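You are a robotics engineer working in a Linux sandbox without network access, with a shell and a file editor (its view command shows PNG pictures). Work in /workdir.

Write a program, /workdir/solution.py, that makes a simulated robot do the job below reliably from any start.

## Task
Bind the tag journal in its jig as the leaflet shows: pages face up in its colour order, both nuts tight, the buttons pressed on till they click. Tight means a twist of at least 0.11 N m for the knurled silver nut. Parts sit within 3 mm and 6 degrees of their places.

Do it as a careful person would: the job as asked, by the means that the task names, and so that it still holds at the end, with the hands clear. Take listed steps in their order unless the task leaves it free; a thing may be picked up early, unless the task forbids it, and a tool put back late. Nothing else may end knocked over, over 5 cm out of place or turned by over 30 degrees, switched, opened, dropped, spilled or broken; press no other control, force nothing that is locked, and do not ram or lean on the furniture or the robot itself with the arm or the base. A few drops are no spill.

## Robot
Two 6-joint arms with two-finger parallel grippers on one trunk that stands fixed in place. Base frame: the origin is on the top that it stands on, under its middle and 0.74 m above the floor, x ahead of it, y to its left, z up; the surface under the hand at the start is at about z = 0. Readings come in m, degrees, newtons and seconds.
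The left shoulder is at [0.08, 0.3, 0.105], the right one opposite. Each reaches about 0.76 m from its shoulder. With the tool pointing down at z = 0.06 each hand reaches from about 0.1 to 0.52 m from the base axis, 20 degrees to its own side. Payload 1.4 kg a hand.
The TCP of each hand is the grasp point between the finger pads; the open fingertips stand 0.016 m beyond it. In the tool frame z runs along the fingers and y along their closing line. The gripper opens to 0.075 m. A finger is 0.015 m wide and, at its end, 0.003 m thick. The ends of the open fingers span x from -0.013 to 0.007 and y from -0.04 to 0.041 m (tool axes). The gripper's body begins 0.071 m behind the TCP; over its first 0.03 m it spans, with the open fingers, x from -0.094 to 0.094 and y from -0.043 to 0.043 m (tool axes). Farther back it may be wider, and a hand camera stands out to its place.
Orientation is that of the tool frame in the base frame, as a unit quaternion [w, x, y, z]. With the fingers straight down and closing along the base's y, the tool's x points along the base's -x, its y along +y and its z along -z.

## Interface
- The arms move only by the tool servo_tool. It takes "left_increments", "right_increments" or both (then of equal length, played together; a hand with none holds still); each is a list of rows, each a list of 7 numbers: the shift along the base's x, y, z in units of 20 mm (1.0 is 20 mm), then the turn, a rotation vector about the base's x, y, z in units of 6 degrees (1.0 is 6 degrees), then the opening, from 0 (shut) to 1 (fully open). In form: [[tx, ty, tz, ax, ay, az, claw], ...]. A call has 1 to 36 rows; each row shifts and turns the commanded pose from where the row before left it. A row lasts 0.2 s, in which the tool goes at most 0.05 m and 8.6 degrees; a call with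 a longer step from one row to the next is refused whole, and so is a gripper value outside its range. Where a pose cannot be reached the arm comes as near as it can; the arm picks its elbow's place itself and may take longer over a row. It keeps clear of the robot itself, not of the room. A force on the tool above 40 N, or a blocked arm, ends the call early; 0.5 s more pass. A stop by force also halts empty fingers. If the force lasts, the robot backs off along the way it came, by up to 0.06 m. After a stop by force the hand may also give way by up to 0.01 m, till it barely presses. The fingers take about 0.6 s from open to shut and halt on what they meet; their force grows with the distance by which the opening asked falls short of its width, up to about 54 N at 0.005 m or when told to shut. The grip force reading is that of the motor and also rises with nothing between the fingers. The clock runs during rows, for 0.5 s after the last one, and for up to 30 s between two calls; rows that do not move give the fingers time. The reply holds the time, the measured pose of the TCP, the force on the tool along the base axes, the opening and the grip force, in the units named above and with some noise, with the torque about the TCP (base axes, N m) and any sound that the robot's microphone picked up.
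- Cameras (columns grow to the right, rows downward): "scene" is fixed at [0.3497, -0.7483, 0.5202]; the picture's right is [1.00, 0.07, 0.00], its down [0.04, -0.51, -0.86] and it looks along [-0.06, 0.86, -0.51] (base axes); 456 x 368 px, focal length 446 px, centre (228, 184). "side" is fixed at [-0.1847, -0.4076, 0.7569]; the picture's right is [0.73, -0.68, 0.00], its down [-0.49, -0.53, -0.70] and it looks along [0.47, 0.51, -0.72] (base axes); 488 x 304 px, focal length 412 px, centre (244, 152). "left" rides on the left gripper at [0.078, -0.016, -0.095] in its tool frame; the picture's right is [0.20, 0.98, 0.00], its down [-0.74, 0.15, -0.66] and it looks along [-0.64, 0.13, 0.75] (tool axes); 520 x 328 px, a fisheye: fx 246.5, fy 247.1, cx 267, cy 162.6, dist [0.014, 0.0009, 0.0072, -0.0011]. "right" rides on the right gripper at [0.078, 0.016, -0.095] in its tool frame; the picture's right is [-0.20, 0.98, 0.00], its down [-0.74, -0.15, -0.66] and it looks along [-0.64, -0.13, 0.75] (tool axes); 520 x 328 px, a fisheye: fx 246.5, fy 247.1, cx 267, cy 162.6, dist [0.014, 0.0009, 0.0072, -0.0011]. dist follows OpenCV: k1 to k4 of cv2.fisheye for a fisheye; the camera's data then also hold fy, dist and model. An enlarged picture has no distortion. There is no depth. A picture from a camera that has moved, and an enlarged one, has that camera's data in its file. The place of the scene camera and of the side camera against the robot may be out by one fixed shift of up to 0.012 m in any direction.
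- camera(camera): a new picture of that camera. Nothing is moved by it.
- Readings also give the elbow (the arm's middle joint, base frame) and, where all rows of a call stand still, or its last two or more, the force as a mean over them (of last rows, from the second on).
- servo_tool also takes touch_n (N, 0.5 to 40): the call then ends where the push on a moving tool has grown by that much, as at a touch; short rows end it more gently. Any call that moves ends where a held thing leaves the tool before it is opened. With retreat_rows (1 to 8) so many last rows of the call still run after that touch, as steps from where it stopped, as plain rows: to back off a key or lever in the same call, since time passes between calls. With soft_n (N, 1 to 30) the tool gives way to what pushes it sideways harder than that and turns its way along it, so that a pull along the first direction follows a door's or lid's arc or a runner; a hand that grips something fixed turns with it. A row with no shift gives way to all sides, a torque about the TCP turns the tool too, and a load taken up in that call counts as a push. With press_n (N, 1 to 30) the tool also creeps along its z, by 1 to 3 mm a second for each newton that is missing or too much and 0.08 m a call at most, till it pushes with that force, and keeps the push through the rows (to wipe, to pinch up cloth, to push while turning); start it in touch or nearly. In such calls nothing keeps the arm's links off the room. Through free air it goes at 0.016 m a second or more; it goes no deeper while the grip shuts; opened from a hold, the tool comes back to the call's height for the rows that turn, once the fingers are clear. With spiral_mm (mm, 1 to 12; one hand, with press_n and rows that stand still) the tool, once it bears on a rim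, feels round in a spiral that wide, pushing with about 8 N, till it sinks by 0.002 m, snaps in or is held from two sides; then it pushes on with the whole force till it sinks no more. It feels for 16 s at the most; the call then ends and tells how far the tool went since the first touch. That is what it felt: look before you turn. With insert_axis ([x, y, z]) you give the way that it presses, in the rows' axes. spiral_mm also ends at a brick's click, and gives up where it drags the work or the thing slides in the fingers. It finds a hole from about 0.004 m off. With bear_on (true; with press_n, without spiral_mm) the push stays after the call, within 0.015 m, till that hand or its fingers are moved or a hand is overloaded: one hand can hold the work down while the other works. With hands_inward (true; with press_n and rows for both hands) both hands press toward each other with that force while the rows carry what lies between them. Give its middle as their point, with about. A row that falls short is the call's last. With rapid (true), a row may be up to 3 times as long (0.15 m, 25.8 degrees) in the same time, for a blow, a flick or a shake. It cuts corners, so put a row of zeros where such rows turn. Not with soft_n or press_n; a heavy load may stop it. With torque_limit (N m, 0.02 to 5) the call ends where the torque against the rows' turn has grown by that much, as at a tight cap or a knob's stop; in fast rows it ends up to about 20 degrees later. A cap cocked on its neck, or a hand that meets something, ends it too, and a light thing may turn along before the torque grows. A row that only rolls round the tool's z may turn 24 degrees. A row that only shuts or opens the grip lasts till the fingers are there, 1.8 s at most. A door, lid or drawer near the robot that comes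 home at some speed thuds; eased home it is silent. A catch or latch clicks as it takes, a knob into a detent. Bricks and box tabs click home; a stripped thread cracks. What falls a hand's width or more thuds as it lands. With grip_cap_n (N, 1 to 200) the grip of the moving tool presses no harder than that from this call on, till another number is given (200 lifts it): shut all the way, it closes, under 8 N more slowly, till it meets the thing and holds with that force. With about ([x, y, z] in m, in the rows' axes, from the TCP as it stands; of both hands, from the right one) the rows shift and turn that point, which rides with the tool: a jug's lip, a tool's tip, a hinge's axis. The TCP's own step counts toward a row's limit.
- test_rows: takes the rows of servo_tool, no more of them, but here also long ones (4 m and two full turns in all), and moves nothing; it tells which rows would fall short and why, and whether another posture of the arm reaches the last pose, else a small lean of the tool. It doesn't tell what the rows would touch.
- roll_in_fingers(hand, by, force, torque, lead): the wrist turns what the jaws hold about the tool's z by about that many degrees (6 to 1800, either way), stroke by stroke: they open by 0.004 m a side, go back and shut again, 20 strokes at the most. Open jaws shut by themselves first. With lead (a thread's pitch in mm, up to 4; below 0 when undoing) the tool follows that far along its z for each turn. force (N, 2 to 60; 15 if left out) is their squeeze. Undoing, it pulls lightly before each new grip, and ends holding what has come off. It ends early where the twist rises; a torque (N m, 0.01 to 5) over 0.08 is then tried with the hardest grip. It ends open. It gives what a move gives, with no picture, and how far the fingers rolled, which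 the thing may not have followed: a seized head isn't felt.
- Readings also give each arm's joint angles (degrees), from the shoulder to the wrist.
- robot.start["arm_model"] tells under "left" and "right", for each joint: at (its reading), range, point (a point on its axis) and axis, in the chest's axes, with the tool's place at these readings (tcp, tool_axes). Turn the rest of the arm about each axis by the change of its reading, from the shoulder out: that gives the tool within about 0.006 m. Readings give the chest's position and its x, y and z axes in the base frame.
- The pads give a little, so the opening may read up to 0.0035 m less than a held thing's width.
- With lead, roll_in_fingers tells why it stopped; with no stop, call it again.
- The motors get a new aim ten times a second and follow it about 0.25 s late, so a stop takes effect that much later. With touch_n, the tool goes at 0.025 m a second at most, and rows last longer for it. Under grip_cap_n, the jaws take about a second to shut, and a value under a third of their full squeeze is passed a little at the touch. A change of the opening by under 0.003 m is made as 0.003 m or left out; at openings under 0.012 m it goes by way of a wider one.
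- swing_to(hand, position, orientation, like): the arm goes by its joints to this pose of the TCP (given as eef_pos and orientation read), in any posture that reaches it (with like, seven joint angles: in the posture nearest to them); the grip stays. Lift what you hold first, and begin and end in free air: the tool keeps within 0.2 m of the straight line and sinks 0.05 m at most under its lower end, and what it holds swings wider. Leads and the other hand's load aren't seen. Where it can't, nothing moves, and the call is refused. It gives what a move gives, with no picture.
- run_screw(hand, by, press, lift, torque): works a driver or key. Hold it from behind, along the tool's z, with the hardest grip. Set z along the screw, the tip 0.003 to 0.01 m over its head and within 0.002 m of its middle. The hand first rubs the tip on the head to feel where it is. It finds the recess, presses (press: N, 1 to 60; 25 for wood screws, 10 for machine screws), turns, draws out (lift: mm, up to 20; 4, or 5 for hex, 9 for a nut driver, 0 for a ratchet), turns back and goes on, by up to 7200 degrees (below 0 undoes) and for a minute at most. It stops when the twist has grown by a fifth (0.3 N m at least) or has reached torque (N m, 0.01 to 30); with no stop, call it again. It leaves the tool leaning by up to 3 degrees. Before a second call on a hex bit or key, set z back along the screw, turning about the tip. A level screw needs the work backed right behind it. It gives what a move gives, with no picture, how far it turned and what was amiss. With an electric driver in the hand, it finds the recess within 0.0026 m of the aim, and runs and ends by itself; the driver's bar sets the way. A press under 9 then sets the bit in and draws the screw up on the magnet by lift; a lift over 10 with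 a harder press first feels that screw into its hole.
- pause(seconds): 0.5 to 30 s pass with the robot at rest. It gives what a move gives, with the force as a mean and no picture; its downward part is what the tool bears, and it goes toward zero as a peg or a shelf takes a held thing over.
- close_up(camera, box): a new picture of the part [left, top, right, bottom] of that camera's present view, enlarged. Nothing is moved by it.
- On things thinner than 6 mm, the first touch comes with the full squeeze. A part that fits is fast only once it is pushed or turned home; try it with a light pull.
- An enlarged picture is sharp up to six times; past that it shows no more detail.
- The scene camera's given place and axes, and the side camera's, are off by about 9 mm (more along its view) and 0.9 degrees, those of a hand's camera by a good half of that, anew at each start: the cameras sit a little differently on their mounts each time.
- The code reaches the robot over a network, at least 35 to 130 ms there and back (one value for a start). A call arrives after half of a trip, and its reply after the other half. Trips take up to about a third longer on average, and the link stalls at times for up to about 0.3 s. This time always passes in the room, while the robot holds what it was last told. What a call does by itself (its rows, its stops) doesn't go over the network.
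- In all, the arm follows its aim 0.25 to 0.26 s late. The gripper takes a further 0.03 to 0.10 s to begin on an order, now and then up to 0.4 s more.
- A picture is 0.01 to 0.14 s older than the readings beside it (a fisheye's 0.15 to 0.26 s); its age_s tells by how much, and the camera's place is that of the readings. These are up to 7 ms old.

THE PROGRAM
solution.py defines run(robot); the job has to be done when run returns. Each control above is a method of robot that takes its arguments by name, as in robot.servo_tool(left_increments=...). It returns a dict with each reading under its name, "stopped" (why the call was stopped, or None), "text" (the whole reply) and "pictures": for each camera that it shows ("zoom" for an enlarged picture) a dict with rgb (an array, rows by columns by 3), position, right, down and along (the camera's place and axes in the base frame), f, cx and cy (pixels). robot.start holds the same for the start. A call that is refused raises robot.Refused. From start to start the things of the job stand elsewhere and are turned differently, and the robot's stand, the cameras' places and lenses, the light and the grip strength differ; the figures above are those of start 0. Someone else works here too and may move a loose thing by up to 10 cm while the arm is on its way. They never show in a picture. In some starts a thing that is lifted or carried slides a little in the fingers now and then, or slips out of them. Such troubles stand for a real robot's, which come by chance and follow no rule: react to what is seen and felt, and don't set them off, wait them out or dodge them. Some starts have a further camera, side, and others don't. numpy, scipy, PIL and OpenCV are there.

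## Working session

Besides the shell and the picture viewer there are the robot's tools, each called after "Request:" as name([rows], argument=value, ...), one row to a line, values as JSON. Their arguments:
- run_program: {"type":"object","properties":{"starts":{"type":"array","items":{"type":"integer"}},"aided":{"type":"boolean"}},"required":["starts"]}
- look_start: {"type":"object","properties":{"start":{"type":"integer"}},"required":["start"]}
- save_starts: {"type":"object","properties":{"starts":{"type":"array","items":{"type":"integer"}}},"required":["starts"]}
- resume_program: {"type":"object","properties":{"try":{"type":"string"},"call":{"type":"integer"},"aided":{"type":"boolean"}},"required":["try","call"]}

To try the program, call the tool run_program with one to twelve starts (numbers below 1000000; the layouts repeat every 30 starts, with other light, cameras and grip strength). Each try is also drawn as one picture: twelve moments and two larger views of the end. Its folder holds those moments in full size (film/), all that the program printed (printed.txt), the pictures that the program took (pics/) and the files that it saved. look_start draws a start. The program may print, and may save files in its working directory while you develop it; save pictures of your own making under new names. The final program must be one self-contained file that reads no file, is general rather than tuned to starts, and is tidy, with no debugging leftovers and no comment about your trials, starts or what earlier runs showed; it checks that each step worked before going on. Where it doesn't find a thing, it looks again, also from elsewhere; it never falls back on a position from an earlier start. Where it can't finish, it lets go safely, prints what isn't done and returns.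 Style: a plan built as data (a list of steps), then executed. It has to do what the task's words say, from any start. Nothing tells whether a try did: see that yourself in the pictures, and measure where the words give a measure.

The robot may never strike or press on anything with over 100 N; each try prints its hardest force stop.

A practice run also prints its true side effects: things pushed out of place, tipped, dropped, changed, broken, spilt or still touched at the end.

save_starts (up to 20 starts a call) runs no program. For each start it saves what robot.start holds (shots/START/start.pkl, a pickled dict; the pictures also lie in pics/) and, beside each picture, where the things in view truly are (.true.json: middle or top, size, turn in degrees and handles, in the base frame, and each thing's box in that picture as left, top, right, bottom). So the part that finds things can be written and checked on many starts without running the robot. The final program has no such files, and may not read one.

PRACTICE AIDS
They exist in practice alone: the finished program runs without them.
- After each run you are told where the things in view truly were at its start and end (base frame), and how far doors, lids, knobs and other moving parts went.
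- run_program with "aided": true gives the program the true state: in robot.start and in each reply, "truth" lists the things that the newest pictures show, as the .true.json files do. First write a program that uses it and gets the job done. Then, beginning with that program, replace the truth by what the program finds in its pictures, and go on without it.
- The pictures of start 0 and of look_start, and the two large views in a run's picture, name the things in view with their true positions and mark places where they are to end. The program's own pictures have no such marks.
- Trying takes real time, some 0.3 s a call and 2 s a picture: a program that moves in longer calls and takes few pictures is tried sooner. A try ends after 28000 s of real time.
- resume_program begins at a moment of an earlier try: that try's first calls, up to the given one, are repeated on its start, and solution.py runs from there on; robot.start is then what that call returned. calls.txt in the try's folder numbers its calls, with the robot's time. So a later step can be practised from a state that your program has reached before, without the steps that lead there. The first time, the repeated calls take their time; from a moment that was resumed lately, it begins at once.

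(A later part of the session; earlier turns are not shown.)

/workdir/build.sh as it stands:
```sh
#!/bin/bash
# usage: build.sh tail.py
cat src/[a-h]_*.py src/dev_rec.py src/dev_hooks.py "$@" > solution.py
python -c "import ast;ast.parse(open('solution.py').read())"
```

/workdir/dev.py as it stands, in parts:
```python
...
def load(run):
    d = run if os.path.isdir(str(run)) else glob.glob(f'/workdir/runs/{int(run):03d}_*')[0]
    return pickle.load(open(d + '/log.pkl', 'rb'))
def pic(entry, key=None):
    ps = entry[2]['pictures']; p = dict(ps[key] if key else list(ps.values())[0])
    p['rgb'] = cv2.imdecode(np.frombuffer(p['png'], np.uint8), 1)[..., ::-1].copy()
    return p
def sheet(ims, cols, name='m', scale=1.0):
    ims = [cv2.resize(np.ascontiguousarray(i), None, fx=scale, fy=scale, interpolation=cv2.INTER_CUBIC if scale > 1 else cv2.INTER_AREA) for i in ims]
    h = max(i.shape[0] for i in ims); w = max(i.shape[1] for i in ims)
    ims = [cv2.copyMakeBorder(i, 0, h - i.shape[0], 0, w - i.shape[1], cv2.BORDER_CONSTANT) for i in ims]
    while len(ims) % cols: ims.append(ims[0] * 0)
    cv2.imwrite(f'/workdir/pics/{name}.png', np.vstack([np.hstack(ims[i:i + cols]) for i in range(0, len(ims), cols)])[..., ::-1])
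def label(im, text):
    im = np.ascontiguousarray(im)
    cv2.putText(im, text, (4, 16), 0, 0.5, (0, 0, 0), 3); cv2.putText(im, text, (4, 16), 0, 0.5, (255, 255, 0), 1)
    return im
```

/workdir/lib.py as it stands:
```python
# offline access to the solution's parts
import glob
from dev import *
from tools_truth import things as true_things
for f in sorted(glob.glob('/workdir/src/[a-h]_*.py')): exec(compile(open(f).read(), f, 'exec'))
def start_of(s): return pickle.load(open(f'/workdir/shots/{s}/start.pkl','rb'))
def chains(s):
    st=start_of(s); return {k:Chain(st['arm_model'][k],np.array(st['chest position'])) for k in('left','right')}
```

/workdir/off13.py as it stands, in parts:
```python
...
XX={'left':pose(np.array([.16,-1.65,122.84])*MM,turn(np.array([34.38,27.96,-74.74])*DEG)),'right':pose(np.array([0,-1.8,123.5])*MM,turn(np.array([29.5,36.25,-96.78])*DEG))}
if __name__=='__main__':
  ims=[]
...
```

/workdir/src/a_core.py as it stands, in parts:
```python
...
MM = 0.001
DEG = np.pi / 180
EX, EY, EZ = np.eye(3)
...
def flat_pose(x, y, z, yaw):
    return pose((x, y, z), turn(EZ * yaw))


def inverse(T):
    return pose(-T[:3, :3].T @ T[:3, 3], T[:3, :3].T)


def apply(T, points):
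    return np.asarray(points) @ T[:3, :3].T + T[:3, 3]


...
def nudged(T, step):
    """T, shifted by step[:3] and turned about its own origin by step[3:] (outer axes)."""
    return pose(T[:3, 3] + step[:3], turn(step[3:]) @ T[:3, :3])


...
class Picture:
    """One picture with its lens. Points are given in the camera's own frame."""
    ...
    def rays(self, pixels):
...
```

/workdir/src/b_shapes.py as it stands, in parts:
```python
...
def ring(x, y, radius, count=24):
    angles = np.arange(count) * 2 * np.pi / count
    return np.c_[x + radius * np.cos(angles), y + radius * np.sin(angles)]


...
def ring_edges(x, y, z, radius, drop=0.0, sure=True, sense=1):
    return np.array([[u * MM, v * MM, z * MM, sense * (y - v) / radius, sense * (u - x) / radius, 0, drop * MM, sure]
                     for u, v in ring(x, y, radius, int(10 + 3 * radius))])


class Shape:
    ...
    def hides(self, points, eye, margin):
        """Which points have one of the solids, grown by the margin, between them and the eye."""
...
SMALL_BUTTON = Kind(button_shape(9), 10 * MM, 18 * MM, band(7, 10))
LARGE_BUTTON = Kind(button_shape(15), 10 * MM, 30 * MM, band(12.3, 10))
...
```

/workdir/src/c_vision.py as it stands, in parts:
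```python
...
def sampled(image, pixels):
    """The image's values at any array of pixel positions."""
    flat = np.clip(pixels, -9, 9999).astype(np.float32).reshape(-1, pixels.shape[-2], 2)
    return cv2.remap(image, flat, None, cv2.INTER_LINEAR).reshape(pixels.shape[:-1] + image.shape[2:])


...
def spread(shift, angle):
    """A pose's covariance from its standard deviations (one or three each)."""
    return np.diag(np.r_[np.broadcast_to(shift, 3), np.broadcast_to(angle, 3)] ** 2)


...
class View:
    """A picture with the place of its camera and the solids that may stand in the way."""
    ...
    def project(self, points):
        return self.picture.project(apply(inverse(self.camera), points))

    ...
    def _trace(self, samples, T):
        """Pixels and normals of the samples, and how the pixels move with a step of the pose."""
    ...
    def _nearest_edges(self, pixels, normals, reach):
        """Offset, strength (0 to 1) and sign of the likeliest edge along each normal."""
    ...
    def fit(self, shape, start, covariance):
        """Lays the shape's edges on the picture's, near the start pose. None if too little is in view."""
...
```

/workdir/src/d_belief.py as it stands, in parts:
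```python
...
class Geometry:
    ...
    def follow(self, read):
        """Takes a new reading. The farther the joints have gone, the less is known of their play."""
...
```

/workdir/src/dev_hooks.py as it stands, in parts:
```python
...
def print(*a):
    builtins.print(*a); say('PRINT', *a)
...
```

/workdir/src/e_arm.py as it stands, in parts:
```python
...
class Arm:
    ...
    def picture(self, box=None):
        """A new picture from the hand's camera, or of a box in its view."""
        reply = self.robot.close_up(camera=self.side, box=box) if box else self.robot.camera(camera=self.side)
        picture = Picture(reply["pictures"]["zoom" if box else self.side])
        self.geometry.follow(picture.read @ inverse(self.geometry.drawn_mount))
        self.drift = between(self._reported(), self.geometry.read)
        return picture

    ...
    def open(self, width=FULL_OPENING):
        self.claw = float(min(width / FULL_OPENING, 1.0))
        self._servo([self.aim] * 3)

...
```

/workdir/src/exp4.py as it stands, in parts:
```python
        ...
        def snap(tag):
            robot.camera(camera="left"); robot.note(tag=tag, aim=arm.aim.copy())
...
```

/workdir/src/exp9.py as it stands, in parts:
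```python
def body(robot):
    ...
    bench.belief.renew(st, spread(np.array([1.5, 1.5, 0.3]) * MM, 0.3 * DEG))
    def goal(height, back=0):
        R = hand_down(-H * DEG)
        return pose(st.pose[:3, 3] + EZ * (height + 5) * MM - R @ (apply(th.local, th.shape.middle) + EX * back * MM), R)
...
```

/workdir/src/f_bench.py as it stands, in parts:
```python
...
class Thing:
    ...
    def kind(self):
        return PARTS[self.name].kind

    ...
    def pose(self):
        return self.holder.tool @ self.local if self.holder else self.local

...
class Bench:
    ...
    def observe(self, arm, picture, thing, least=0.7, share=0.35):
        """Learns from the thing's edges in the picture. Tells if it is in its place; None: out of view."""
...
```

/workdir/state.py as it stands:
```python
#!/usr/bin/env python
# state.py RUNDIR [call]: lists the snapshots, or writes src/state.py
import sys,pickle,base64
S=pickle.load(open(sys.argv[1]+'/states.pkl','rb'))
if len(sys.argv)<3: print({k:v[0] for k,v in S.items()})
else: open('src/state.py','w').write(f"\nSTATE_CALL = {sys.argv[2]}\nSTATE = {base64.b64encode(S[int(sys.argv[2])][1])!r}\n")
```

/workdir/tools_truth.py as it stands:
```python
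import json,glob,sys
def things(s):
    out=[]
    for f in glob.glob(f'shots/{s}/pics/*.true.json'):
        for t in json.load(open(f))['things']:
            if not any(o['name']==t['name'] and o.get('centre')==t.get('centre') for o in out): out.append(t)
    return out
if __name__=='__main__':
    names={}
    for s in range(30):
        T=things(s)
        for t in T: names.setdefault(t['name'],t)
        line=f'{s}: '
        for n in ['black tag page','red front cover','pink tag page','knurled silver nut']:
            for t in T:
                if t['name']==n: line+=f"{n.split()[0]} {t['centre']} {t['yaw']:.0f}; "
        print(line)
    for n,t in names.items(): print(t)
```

```bash
cd /workdir && cat > off21.py <<'E'
# fit the button's dimensions to high-zoom pictures; rim radius fixed
from lib import *
from scipy.optimize import least_squares
def rings(R,p):
    dots,dr,hub,face,knee,foot=p
    out=[ring_edges(0,0,10,hub),ring_edges(0,0,foot,R),ring_edges(0,0,knee,R),ring_edges(0,0,10,face)]
    return out,[ring_edges(x,y,10,dr) for x,y in ring(0,0,dots,12)]
def circ(x,y,z,r,a): return np.c_[x+r*np.cos(a),y+r*np.sin(a),z+0*a]*MM
def pts(R,p):
    dots,dr,hub,face,knee,foot=p; a=np.arange(64)*np.pi/32+.03; b=np.arange(12)*np.pi/6
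    P=[circ(0,0,10,hub,b),circ(0,0,foot,R,a),circ(0,0,knee,R,a),circ(0,0,10,face,a)]+[circ(x,y,10,dr,b) for x,y in ring(0,0,dots,12)]
    A=np.concatenate([b,a,a,a]+[b]*12)
    return np.vstack(P),np.c_[-np.sin(A),np.cos(A),0*A],np.repeat([0,1,2,3,4],[12,64,64,64,144])
def calib(run,i,kind,R):
    e=load(run)[i]; pc=Picture(pic(e)); n=max((n for n in e[2]['notes'] if 'px' in n and len(n['px'])>100),key=lambda n:n['q']); px=n['px'][n['sure']].astype(float)
    v=View(pc,pc.read,[]); ray=pc.read[:3,:3]@pc.rays(px.mean(0)); d=pc.focal[0]*2*.74*(R-1)*MM/np.ptp(px,axis=0).max()
    s=max((v.fit(kind.shape,flat_pose(*(v.eye+ray*d-EZ*.01),y*DEG),spread(2*MM,4*DEG)) for y in(0,10,20)),key=lambda s:s.quality)
    T=s.pose; p=np.array([.6*(R-1),.14*(R-1),.25*(R-1),R-1,9,0])
    for it,w in enumerate((3,2,1.5,1.2)):
        P,D,g=pts(R,p); vis=~kind.shape.hides(P*(1.01,1.01,1),apply(inverse(T),v.eye),-.25*MM)
        pixels,normals,_=v._trace(np.c_[P,D],T); off,st,sg=v._nearest_edges(pixels,normals,w); tgt=pixels+normals*off[:,None]; ok=vis&(st>.5)&(abs(off)<2*w)
        f=lambda x:np.r_[((v.project(apply(nudged(T,x[:6]*1e-3),pts(R,p+x[6:])[0]))-tgt)*normals).sum(1)[ok],x[6:]*.1]
        r=least_squares(f,np.zeros(12),loss='cauchy',f_scale=.4); T=nudged(T,r.x[:6]*1e-3); p=p+r.x[6:]
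    print(run,i,'q%.2f'%s.quality,p.round(3).tolist(),np.bincount(g[ok]),'dist %.1f -> %.1f'%(np.linalg.norm(s.pose[:3,3]-v.eye)/MM,np.linalg.norm(T[:3,3]-v.eye)/MM),'res %.2f'%np.median(abs(r.fun)))
if __name__=='__main__':
    for i in(7,9,11,15): calib(17,i,SMALL_BUTTON,9)
    calib(21,2,SMALL_BUTTON,9); calib(11,65,SMALL_BUTTON,9); calib(11,54,LARGE_BUTTON,15)
E
python off21.py; grep "identify cream b" runs/01[02]_start0/trace.txt
sed -i 's/def goal(height, back=0):/def goal(height, back=-1.8):/' src/exp9.py; sed -i 's/back=-1.8/back=1.8/' src/exp9.py; ./build.sh src/state.py src/exp9.py
```

```text
17 7 q1.00 [4.675, 1.159, 1.954, 7.975, 8.92, 0.427] [ 12  34  64  57 132] dist 176.2 -> 174.7 res 0.22
17 9 q1.00 [4.669, 1.147, 1.938, 7.965, 8.935, 0.504] [ 12  34  61  46 139] dist 159.7 -> 157.3 res 0.18
17 11 q1.00 [4.669, 1.137, 1.923, 7.985, 8.924, 0.533] [ 12  34  64  57 144] dist 144.7 -> 141.9 res 0.21
17 15 q1.00 [4.681, 1.141, 1.939, 8.003, 8.888, 0.546] [ 12  24  47  47 141] dist 141.2 -> 137.8 res 0.19
21 2 q1.00 [4.684, 1.138, 1.94, 8.009, 8.874, 0.526] [ 12  23  47  50 143] dist 141.6 -> 137.8 res 0.19
11 65 q1.00 [4.693, 1.114, 1.906, 8.004, 8.852, 0.394] [ 12  37  64  64 129] dist 268.2 -> 263.6 res 0.16
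11 54 q1.00 [8.309, 1.899, 3.294, 14.019, 8.911, 0.555] [ 12  35  63  40 144] dist 264.1 -> 261.9 res 0.11
runs/012_start0/trace.txt:[56]   identify cream button [ 336.8 -294.4    6.5] [0.31, 0.23, 0.28, 0.26]
```

Request:
resume_program(try="017_start0", call=720, aided=true)

```text
start 0: the program ran to its end; ended at 1170 s after 36 calls; force stops 0; side effects: tags cover is still touched; tags bead is still touched; picture: runs/022_start0/film.png
truly, at the start (base frame, m): black tag page middle [0.243, 0.295, 0.02], turned -90.0 degrees; brown spacer strip middle [0.233, 0.18, 0.019], turned -90.0 degrees; pink tag page middle [0.338, -0.195, 0.02], turned -90.0 degrees; brown spacer strip middle [0.233, 0.124, 0.019], turned -90.0 degrees; cream tag page middle [0.433, 0.145, 0.02], turned -90.0 degrees; brown spacer strip middle [0.233, 0.068, 0.019], turned -90.0 degrees; teal tag page middle [0.338, 0.295, 0.02], turned -90.0 degrees; brown spacer strip middle [0.233, 0.012, 0.019], turned -90.0 degrees; yellow tag page middle [0.338, 0.145, 0.02], turned -90.0 degrees; brown spacer strip middle [0.233, -0.044, 0.019], turned -90.0 degrees; purple tag page middle [0.433, 0.295, 0.02], turned -90.0 degrees; brown spacer strip middle [0.233, -0.1, 0.019], turned -90.0 degrees; red front cover middle [0.433, -0.195, 0.022], turned -90.0 degrees; brass binding bar middle [0.233, -0.18, 0.019], turned -90.0 degrees; knurled silver nut middle [0.11, 0.001, 0.006], turned 85.0 degrees; knurled silver nut middle [0.065, -0.1, 0.006], turned 15.0 degrees
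truly, at the end (base frame, m): black tag page middle [0.348, -0.02, 0.016], turned -91.0 degrees; pink tag page middle [0.348, -0.02, 0.021], turned -90.0 degrees; cream tag page middle [0.348, -0.019, 0.026], turned -90.0 degrees; teal tag page middle [0.348, -0.019, 0.032], turned -91.0 degrees; yellow tag page middle [0.348, -0.02, 0.037], turned -91.0 degrees; purple tag page middle [0.349, -0.02, 0.043], turned -90.0 degrees; red front cover middle [0.346, -0.019, 0.05], turned -92.0 degrees; brass binding bar middle [0.348, 0.034, 0.05], turned -93.0 degrees; knurled silver nut middle [0.33, 0.034, 0.058], turned 51.0 degrees; knurled silver nut middle [0.065, -0.1, 0.006], turned 15.0 degrees; large cream button middle [0.335, -0.298, 0.014], turned -41.0 degrees; small teal button middle [0.346, -0.021, 0.055], turned -164.0 degrees; back cover middle [0.348, -0.02, 0.036], turned -91.0 degrees; binding board middle [0.348, -0.02, 0.009], turned -90.0 degrees; leaflet middle [0.64, -0.028, 0.133], turned -88.0 degrees
```

```bash
cd /workdir && grep -v -E "TRUTH \[\]|\{'stopped': None\}| obs " runs/022_start0/trace.txt | tail -n +10 | cut -c1-200
```

```text
[7]    servo r 4  tool [346.2 -22.1  77.1] lag [-0.5 -0.3 -1.3] F [2.8 1.4 0.7] Mz 0.02 op 16.5 53.9
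[8] REL 8 [1.3 1.4 9.5] [-0.6  0.2 57.0] local [-2.3 -0.0 13.2]
[8] TRUTH [([0.346, -0.022, 0.066], -164.0, 1)]
[9]    servo r 5  tool [345.7 -21.7  74.1] lag [-1.0  0.3 -2.3] F [3.8 2.7 0.2] Mz 0.02 op 16.5 53.7
[9] ERR [-0.6  0.6  6.4  0.1 -0.1  0.2]
[10] TRUTH [([0.345, -0.022, 0.063], -164.0, 1)]
[11]    servo r 5  tool [346.6 -21.7  73.3] lag [-0.4  0.8 -1.1] F [2.0 1.5 0.4] Mz 0.02 op 16.5 54.3
[11] ERR [ 0.3  0.6  5.6  0.2 -0.2  0.2]
[12] TRUTH [([0.346, -0.021, 0.062], -164.0, 1)]
[13]    servo r 5  tool [346.2 -22.4  70.1] lag [-0.8  0.6 -2.4] F [5.6 5.2 1.0] Mz 0.01 op 16.5 53.7
[13] ERR [-0.1 -0.1  2.4  0.2 -0.2  0.1]
[14] TRUTH [([0.345, -0.022, 0.058], -164.0, 1)]
[15]    servo r 5  tool [347.0 -22.6  68.0] lag [ 0.1  0.2 -2.4] F [1.7 1.7 0.2] Mz 0.0 op 16.5 53.8
[15] ERR [ 0.7 -0.3  0.3  0.3 -0.3 -0.0]
[16] TRUTH [([0.346, -0.021, 0.057], -164.0, 1)]
[17]    servo r 5  tool [346.8 -22.0  67.5] lag [ 0.3  0.6 -1.0] F [-4.7 -4.5 -1.2] Mz 0.0 op 16.5 53.9
[17] ERR [ 0.4  0.3 -0.3  0.0 -0.1  0.1]
[18] TRUTH [([0.346, -0.021, 0.056], -164.0, 1)]
[19]    servo r 5  tool [346.4 -22.3  66.7] lag [0.1 0.8 0.3] F [5.2 4.3 6.3] Mz 0.04 op 16.5 53.7
[19] ERR [ 0.1 -0.0 -1.0  0.1 -0.2 -0.1]
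[20] TRUTH [([0.346, -0.021, 0.056], -164.0, 1)]
[21]    servo r 5  tool [346.2 -22.5  66.2] lag [0.1 0.4 1.7] F [4.7 4.8 8.0] Mz 0.03 op 16.5 54.4
[21] ERR [-0.2 -0.2 -1.5  0.3 -0.4  0.1]
[22] TRUTH [([0.345, -0.022, 0.056], -164.0, 1)]
[23]    servo r 5  tool [346.3 -22.6  65.8] lag [0.1 0.2 3.3] F [-3.7 -2.8  6.6] Mz 0.0 op 16.5 53.6
[23] ERR [-0.0 -0.3 -2.0  0.0 -0.3 -0.1]
[24] TRUTH [([0.345, -0.021, 0.056], -164.0, 1)]
[25]    servo r 5  tool [347.0 -22.1  64.3] lag [1.0 0.7 3.9] F [ 4.2  3.8 12.3] Mz 0.0 op 16.5 54.6 heard: snap
[25] ERR [ 0.7  0.2 -3.4  0.2 -0.3  0.0]
[26] TRUTH [([0.346, -0.021, 0.055], -164.0, 1)]
[26] {'stopped': None, 'heard': 'snap'}
[27]    servo r 5  tool [346.3 -22.2  64.0] lag [0.2 0.5 5.5] F [-2.0 -2.0 12.6] Mz -0.01 op 16.5 54.2
[27] ERR [-0.0  0.1 -3.8  0.1 -0.3 -0.1]
[28] TRUTH [([0.346, -0.021, 0.055], -164.0, 1)]
[29]    servo r 5  tool [346.5 -22.7  63.6] lag [0.6 0.0 7.1] F [-0.7 -1.1 16.0] Mz 0.02 op 16.5 54.4
[29] ERR [ 0.2 -0.5 -4.2  0.3 -0.3 -0.2]
[30] TRUTH [([0.346, -0.021, 0.055], -164.0, 1)]
[31]    servo r 5  tool [346.3 -22.2  63.0] lag [0.6 0.3 8.6] F [ 3.1  2.2 20.9] Mz 0.03 op 16.5 54.2
[31] ERR [-0.1  0.1 -4.7  0.0 -0.1  0.0]
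[32] TRUTH [([0.346, -0.021, 0.055], -164.0, 1)]
[33]    servo r 5  tool [345.7 -22.2  62.7] lag [ 0.1  0.4 10.3] F [ 1.7  1.1 22.2] Mz 0.07 op 16.5 53.6
[33] ERR [-0.6  0.1 -5.0 -0.0 -0.1  0.2]
[34] TRUTH [([0.346, -0.021, 0.055], -164.0, 1)]
[35]    servo r 5  tool [345.0 -23.0  61.4] lag [-1.0 -0.3 10.9] F [ 2.5  2.3 25.8] Mz 0.09 op 16.5 54.4
[35] ERR [-1.3 -0.7 -6.4 -0.2 -0.1 -0.1]
[36] TRUTH [([0.346, -0.021, 0.055], -164.0, 1)]
[36] cpu 1
```

```bash
cd /workdir
cat >> lib.py <<'E'
import io, zlib
class _Un(pickle.Unpickler):
    def persistent_load(self, p): return None
    def find_class(self, m, n): return globals()[n] if n in ('Binder','Bench','Arm','Thing','Shape','Belief','Geometry','Chain','Picture','Hands') else super().find_class(m, n)
def state(run, call=None):
    d = run if os.path.isdir(str(run)) else glob.glob(f'/workdir/runs/{int(run):03d}_*')[0]
    S = pickle.load(open(d + '/states.pkl', 'rb')); return _Un(io.BytesIO(zlib.decompress(S[call or max(S)][1]))).load()
def view_of(b, entry):
    arm = b.bench.arms[entry[1]['camera'] == 'right']; p = Picture(pic(entry))
    arm.geometry.follow(p.read @ inverse(arm.geometry.drawn_mount)); return View(p, arm.geometry.camera, [])
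def ortho(v, x0, x1, y0, y1, z, k=2):
    X, Y = np.meshgrid(np.arange(x0, x1, 1 / k), np.arange(y1, y0, -1 / k)); im = sampled(v.picture.rgb, v.project(np.dstack([X, Y, X * 0 + z]) * MM)).copy()
    for x in range(x0, x1, 20):
        for y in range(y1, y0, -20): cv2.circle(im, (int((x - x0) * k), int((y1 - y) * k)), 1, (0, 0, 255), -1)
    return im
E
python - <<'E'
from lib import *
b=state(13); v=view_of(b,load(13)[5]); a=ortho(v,-100,300,-160,160,17,2)
b=state(17); v=view_of(b,load(17)[6]); c=ortho(v,280,540,-320,0,17,2)
sheet([a,c],2)
print({tuple(t['name'].split()[0] for t in true_things(s) if 'page' in t['name']) for s in range(30)})
ims=[label(np.array(start_of(s)['pictures']['scene']['rgb']),str(s)) for s in (1,16,28,17,13,25)]
sheet(ims,3,'m2')
E
```

```text
{('black', 'pink', 'cream', 'teal', 'yellow', 'purple')}
```

View /workdir/pics/m.png

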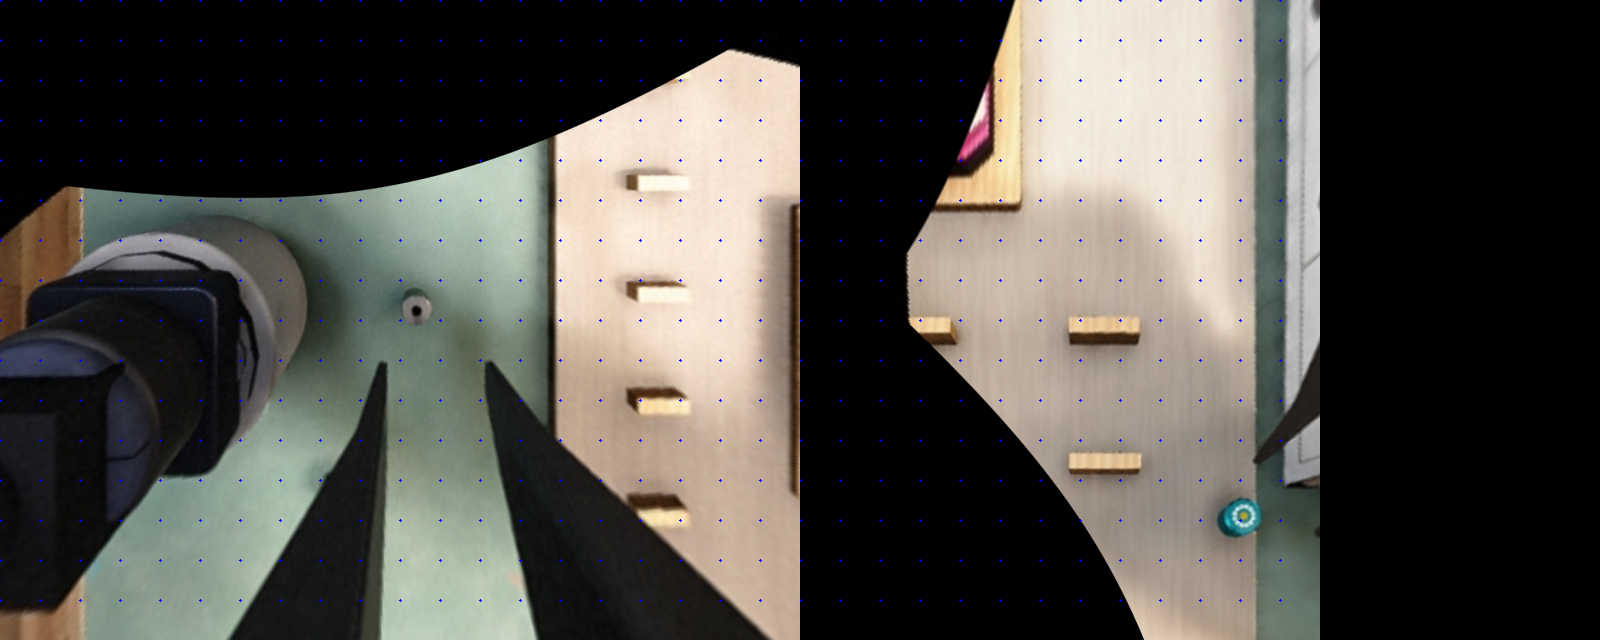

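View /workdir/pics/m2.png

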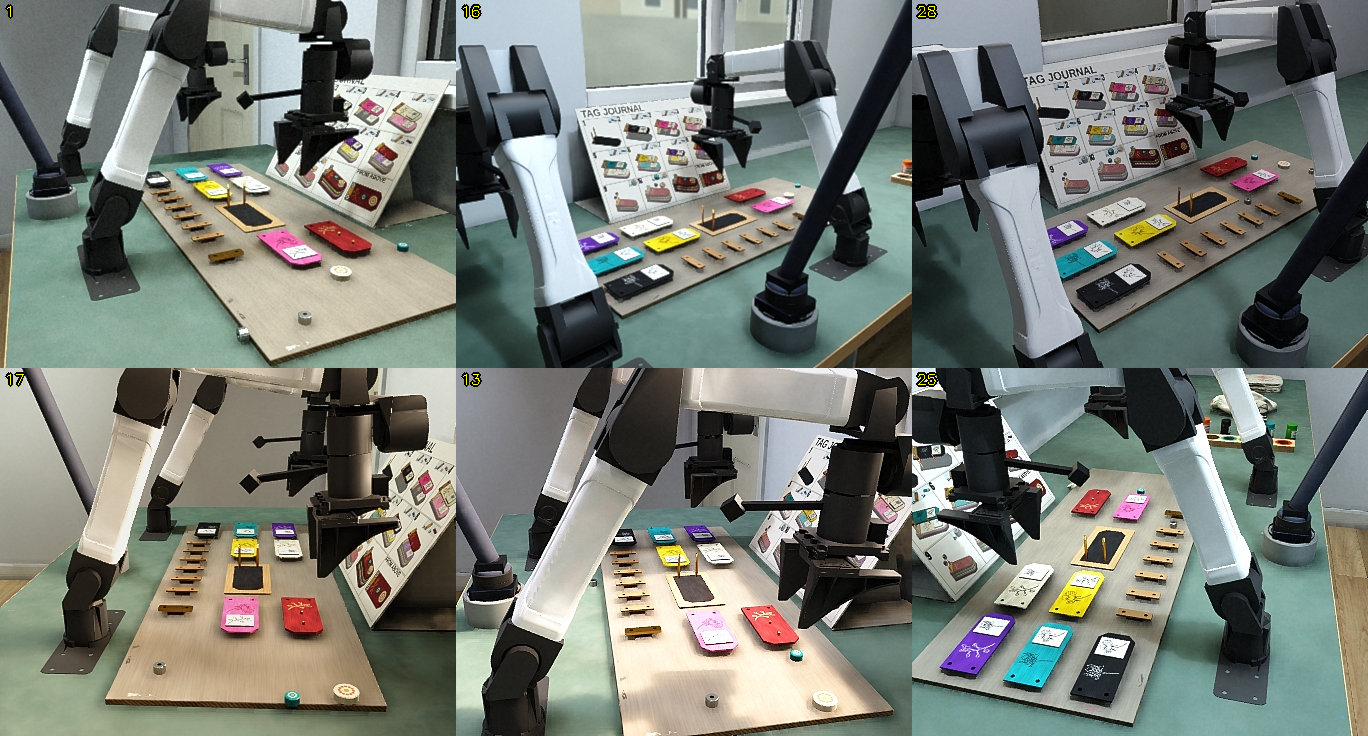

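```bash
cd /workdir && python - <<'E'
import re,numpy as np
np.set_printoptions(precision=2,suppress=True)
R=[]
for l in open('runs/012_start0/trace.txt'):
    m=re.search(r'servo (.) (\d+) .*tool \[(.*?)\] lag \[(.*?)\] F \[(.*?)\]',l)
    if m: R.append((m[1],int(m[2]),*[np.array(m[k].split(),float) for k in(3,4,5)]))
P=[]
for a,b in zip(R,R[1:]):
    d=b[2]-a[2]
    if a[0]==b[0] and np.linalg.norm(d)<8 and b[2][2]>76 and b[1]>3 and a[1]>3:
        r=b[2][:2]-(60,300 if b[0]=='l' else -300); r/=np.linalg.norm(r); M=np.array([[*r,0],[-r[1],r[0],0],[0,0,1]])
        P.append(np.r_[M@a[3],M@b[3]])
P=np.array(P); print(len(P),P.mean(0),P.std(0))
for s in(0,.3,.5,.7,1): print(s,np.sqrt(((P[:,3:]-s*P[:,:3])**2).mean(0)))
E
grep -B8 -A1 "REL end.*39.4" runs/012_start0/trace.txt | cut -c1-160; grep -E " obs .* (False|None)" runs/012_start0/trace.txt | cut -c1-100 | head -30
```

```text
31 [ 0.03  0.08 -0.45  0.05  0.12 -0.12] [1.73 1.46 1.79 1.29 1.38 1.43]
0 [1.29 1.39 1.43]
0.3 [1.15 1.03 1.28]
0.5 [1.19 0.85 1.3 ]
0.7 [1.31 0.73 1.43]
1 [1.62 0.77 1.75]
[436]    obs r red cover True q0.96 sh0.45 chi0 [-0.0  0.0 -0.0 -0.1 -0.0  0.0] at [ 1.8  0.5 13.0] 
[436]    obs r jig True q0.85 sh0.35 chi3 [-0.6 -0.2 -0.4 -0.1  0.1  0.1] at [347.1  34.0  12.6] L
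[436] REL low [ 0.8  0.4 41.1 -0.4 -0.4 -0.1]
[437]    servo r 3  tool [347.3  34.7  65.1] lag [-0.6  1.1  3.1] F [-1.2 -1.1  0.8] Mz 0.02 op 66.5 0.0
[438]    servo r 6  tool [347.5  35.9  91.7] lag [0.1 1.3 1.6] F [-4.2 -5.1 -2.8] Mz 0.0 op 66.5 0.1
[439]    obs r red cover False q0.58 sh0.57 chi3 [-0.9  0.7  1.1 -0.5 -0.5  0.3] at [347.3  34.0  45.6] 
[439]    obs r red cover True q0.79 sh0.59 chi17 [-0.4  0.8  7.1  4.9 -4.6 -0.3] at [346.9  34.7  52.1] 
[439] CHECK True
[439] REL end [ 0.7  0.5 39.4 -4.6 -4.7 -0.3]
[439] STATE 439 ['red cover']
[130]    obs l spacer False q0.19 sh0.67 chi5 [ 0.1  0.1 -0.0 -0.0 -0.0 -0.1] at [-0.0 -1.3 13.8] 
[214]    obs l cream page False q0.47 sh0.80 chi9 [-0.3 -0.0  0.3  0.2  0.5 -0.0] at [ 2.4 -1.3 13.9
[242]    obs l spacer False q0.26 sh0.70 chi2 [ 0.0  0.2 -0.2 -0.1  0.0  0.0] at [ 2.1 -1.4 13.2] 
[270]    obs l teal page False q0.47 sh0.82 chi1 [-0.4  0.2 -0.2  1.4  0.4  0.0] at [ 0.6 -1.3 13.8]
[297]    obs l spacer False q0.27 sh0.71 chi1 [-0.0  0.2 -0.1 -0.0  0.0  0.1] at [ 1.0 -1.2 14.0] 
[297]    obs l jig False q0.68 sh0.62 chi1 [-0.5  1.0 -2.0  0.3  0.2  0.1] at [347.3  34.2  12.6] L
[314]    obs l jig False q0.58 sh0.75 chi22 [ 0.3  0.5 -0.0  0.1  0.1  0.1] at [347.3  34.2  12.6] L
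[316]    obs l jig False q0.66 sh0.46 chi2 [ 0.9  1.4  0.3  0.2 -0.1  0.1] at [347.3  34.2  12.6] L
[318]    obs l jig False q0.62 sh0.51 chi0 [-1.1  0.4 -0.0  0.1  0.1 -0.1] at [347.3  34.2  12.6] L
[320]    obs l jig False q0.70 sh0.39 chi0 [ 0.1 -0.1  0.5 -0.0 -0.1 -0.0] at [347.3  34.2  12.6] L
[324]    obs l jig False q0.33 sh0.43 chi2 [-0.9  1.4 -0.4  0.2  0.2  0.1] at [347.3  34.2  12.6] L
[439]    obs r red cover False q0.58 sh0.57 chi3 [-0.9  0.7  1.1 -0.5 -0.5  0.3] at [347.3  34.0  45
[455]    obs r jig False q0.69 sh0.51 chi0 [-0.1  0.3  0.1  0.1 -0.0  0.1] at [347.1  33.9  12.7] L
```

```bash
cd /workdir && wc -l src/*.py && cat build.sh
```

```text
   186 src/a_core.py
   199 src/b_shapes.py
   184 src/c_vision.py
   130 src/d_belief.py
    71 src/dev_hooks.py
    31 src/dev_rec.py
   110 src/e_arm.py
    20 src/exp1.py
    26 src/exp10.py
    14 src/exp2.py
    20 src/exp3.py
    28 src/exp4.py
     9 src/exp5.py
     5 src/exp6.py
    32 src/exp7.py
    26 src/exp8.py
    30 src/exp9.py
    21 src/exp_arm.py
   246 src/f_bench.py
   105 src/g_job.py
     3 src/state.py
  1496 total
#!/bin/bash
# usage: build.sh tail.py
cat src/[a-h]_*.py src/dev_rec.py src/dev_hooks.py "$@" > solution.py
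python -c "import ast;ast.parse(open('solution.py').read())"
```

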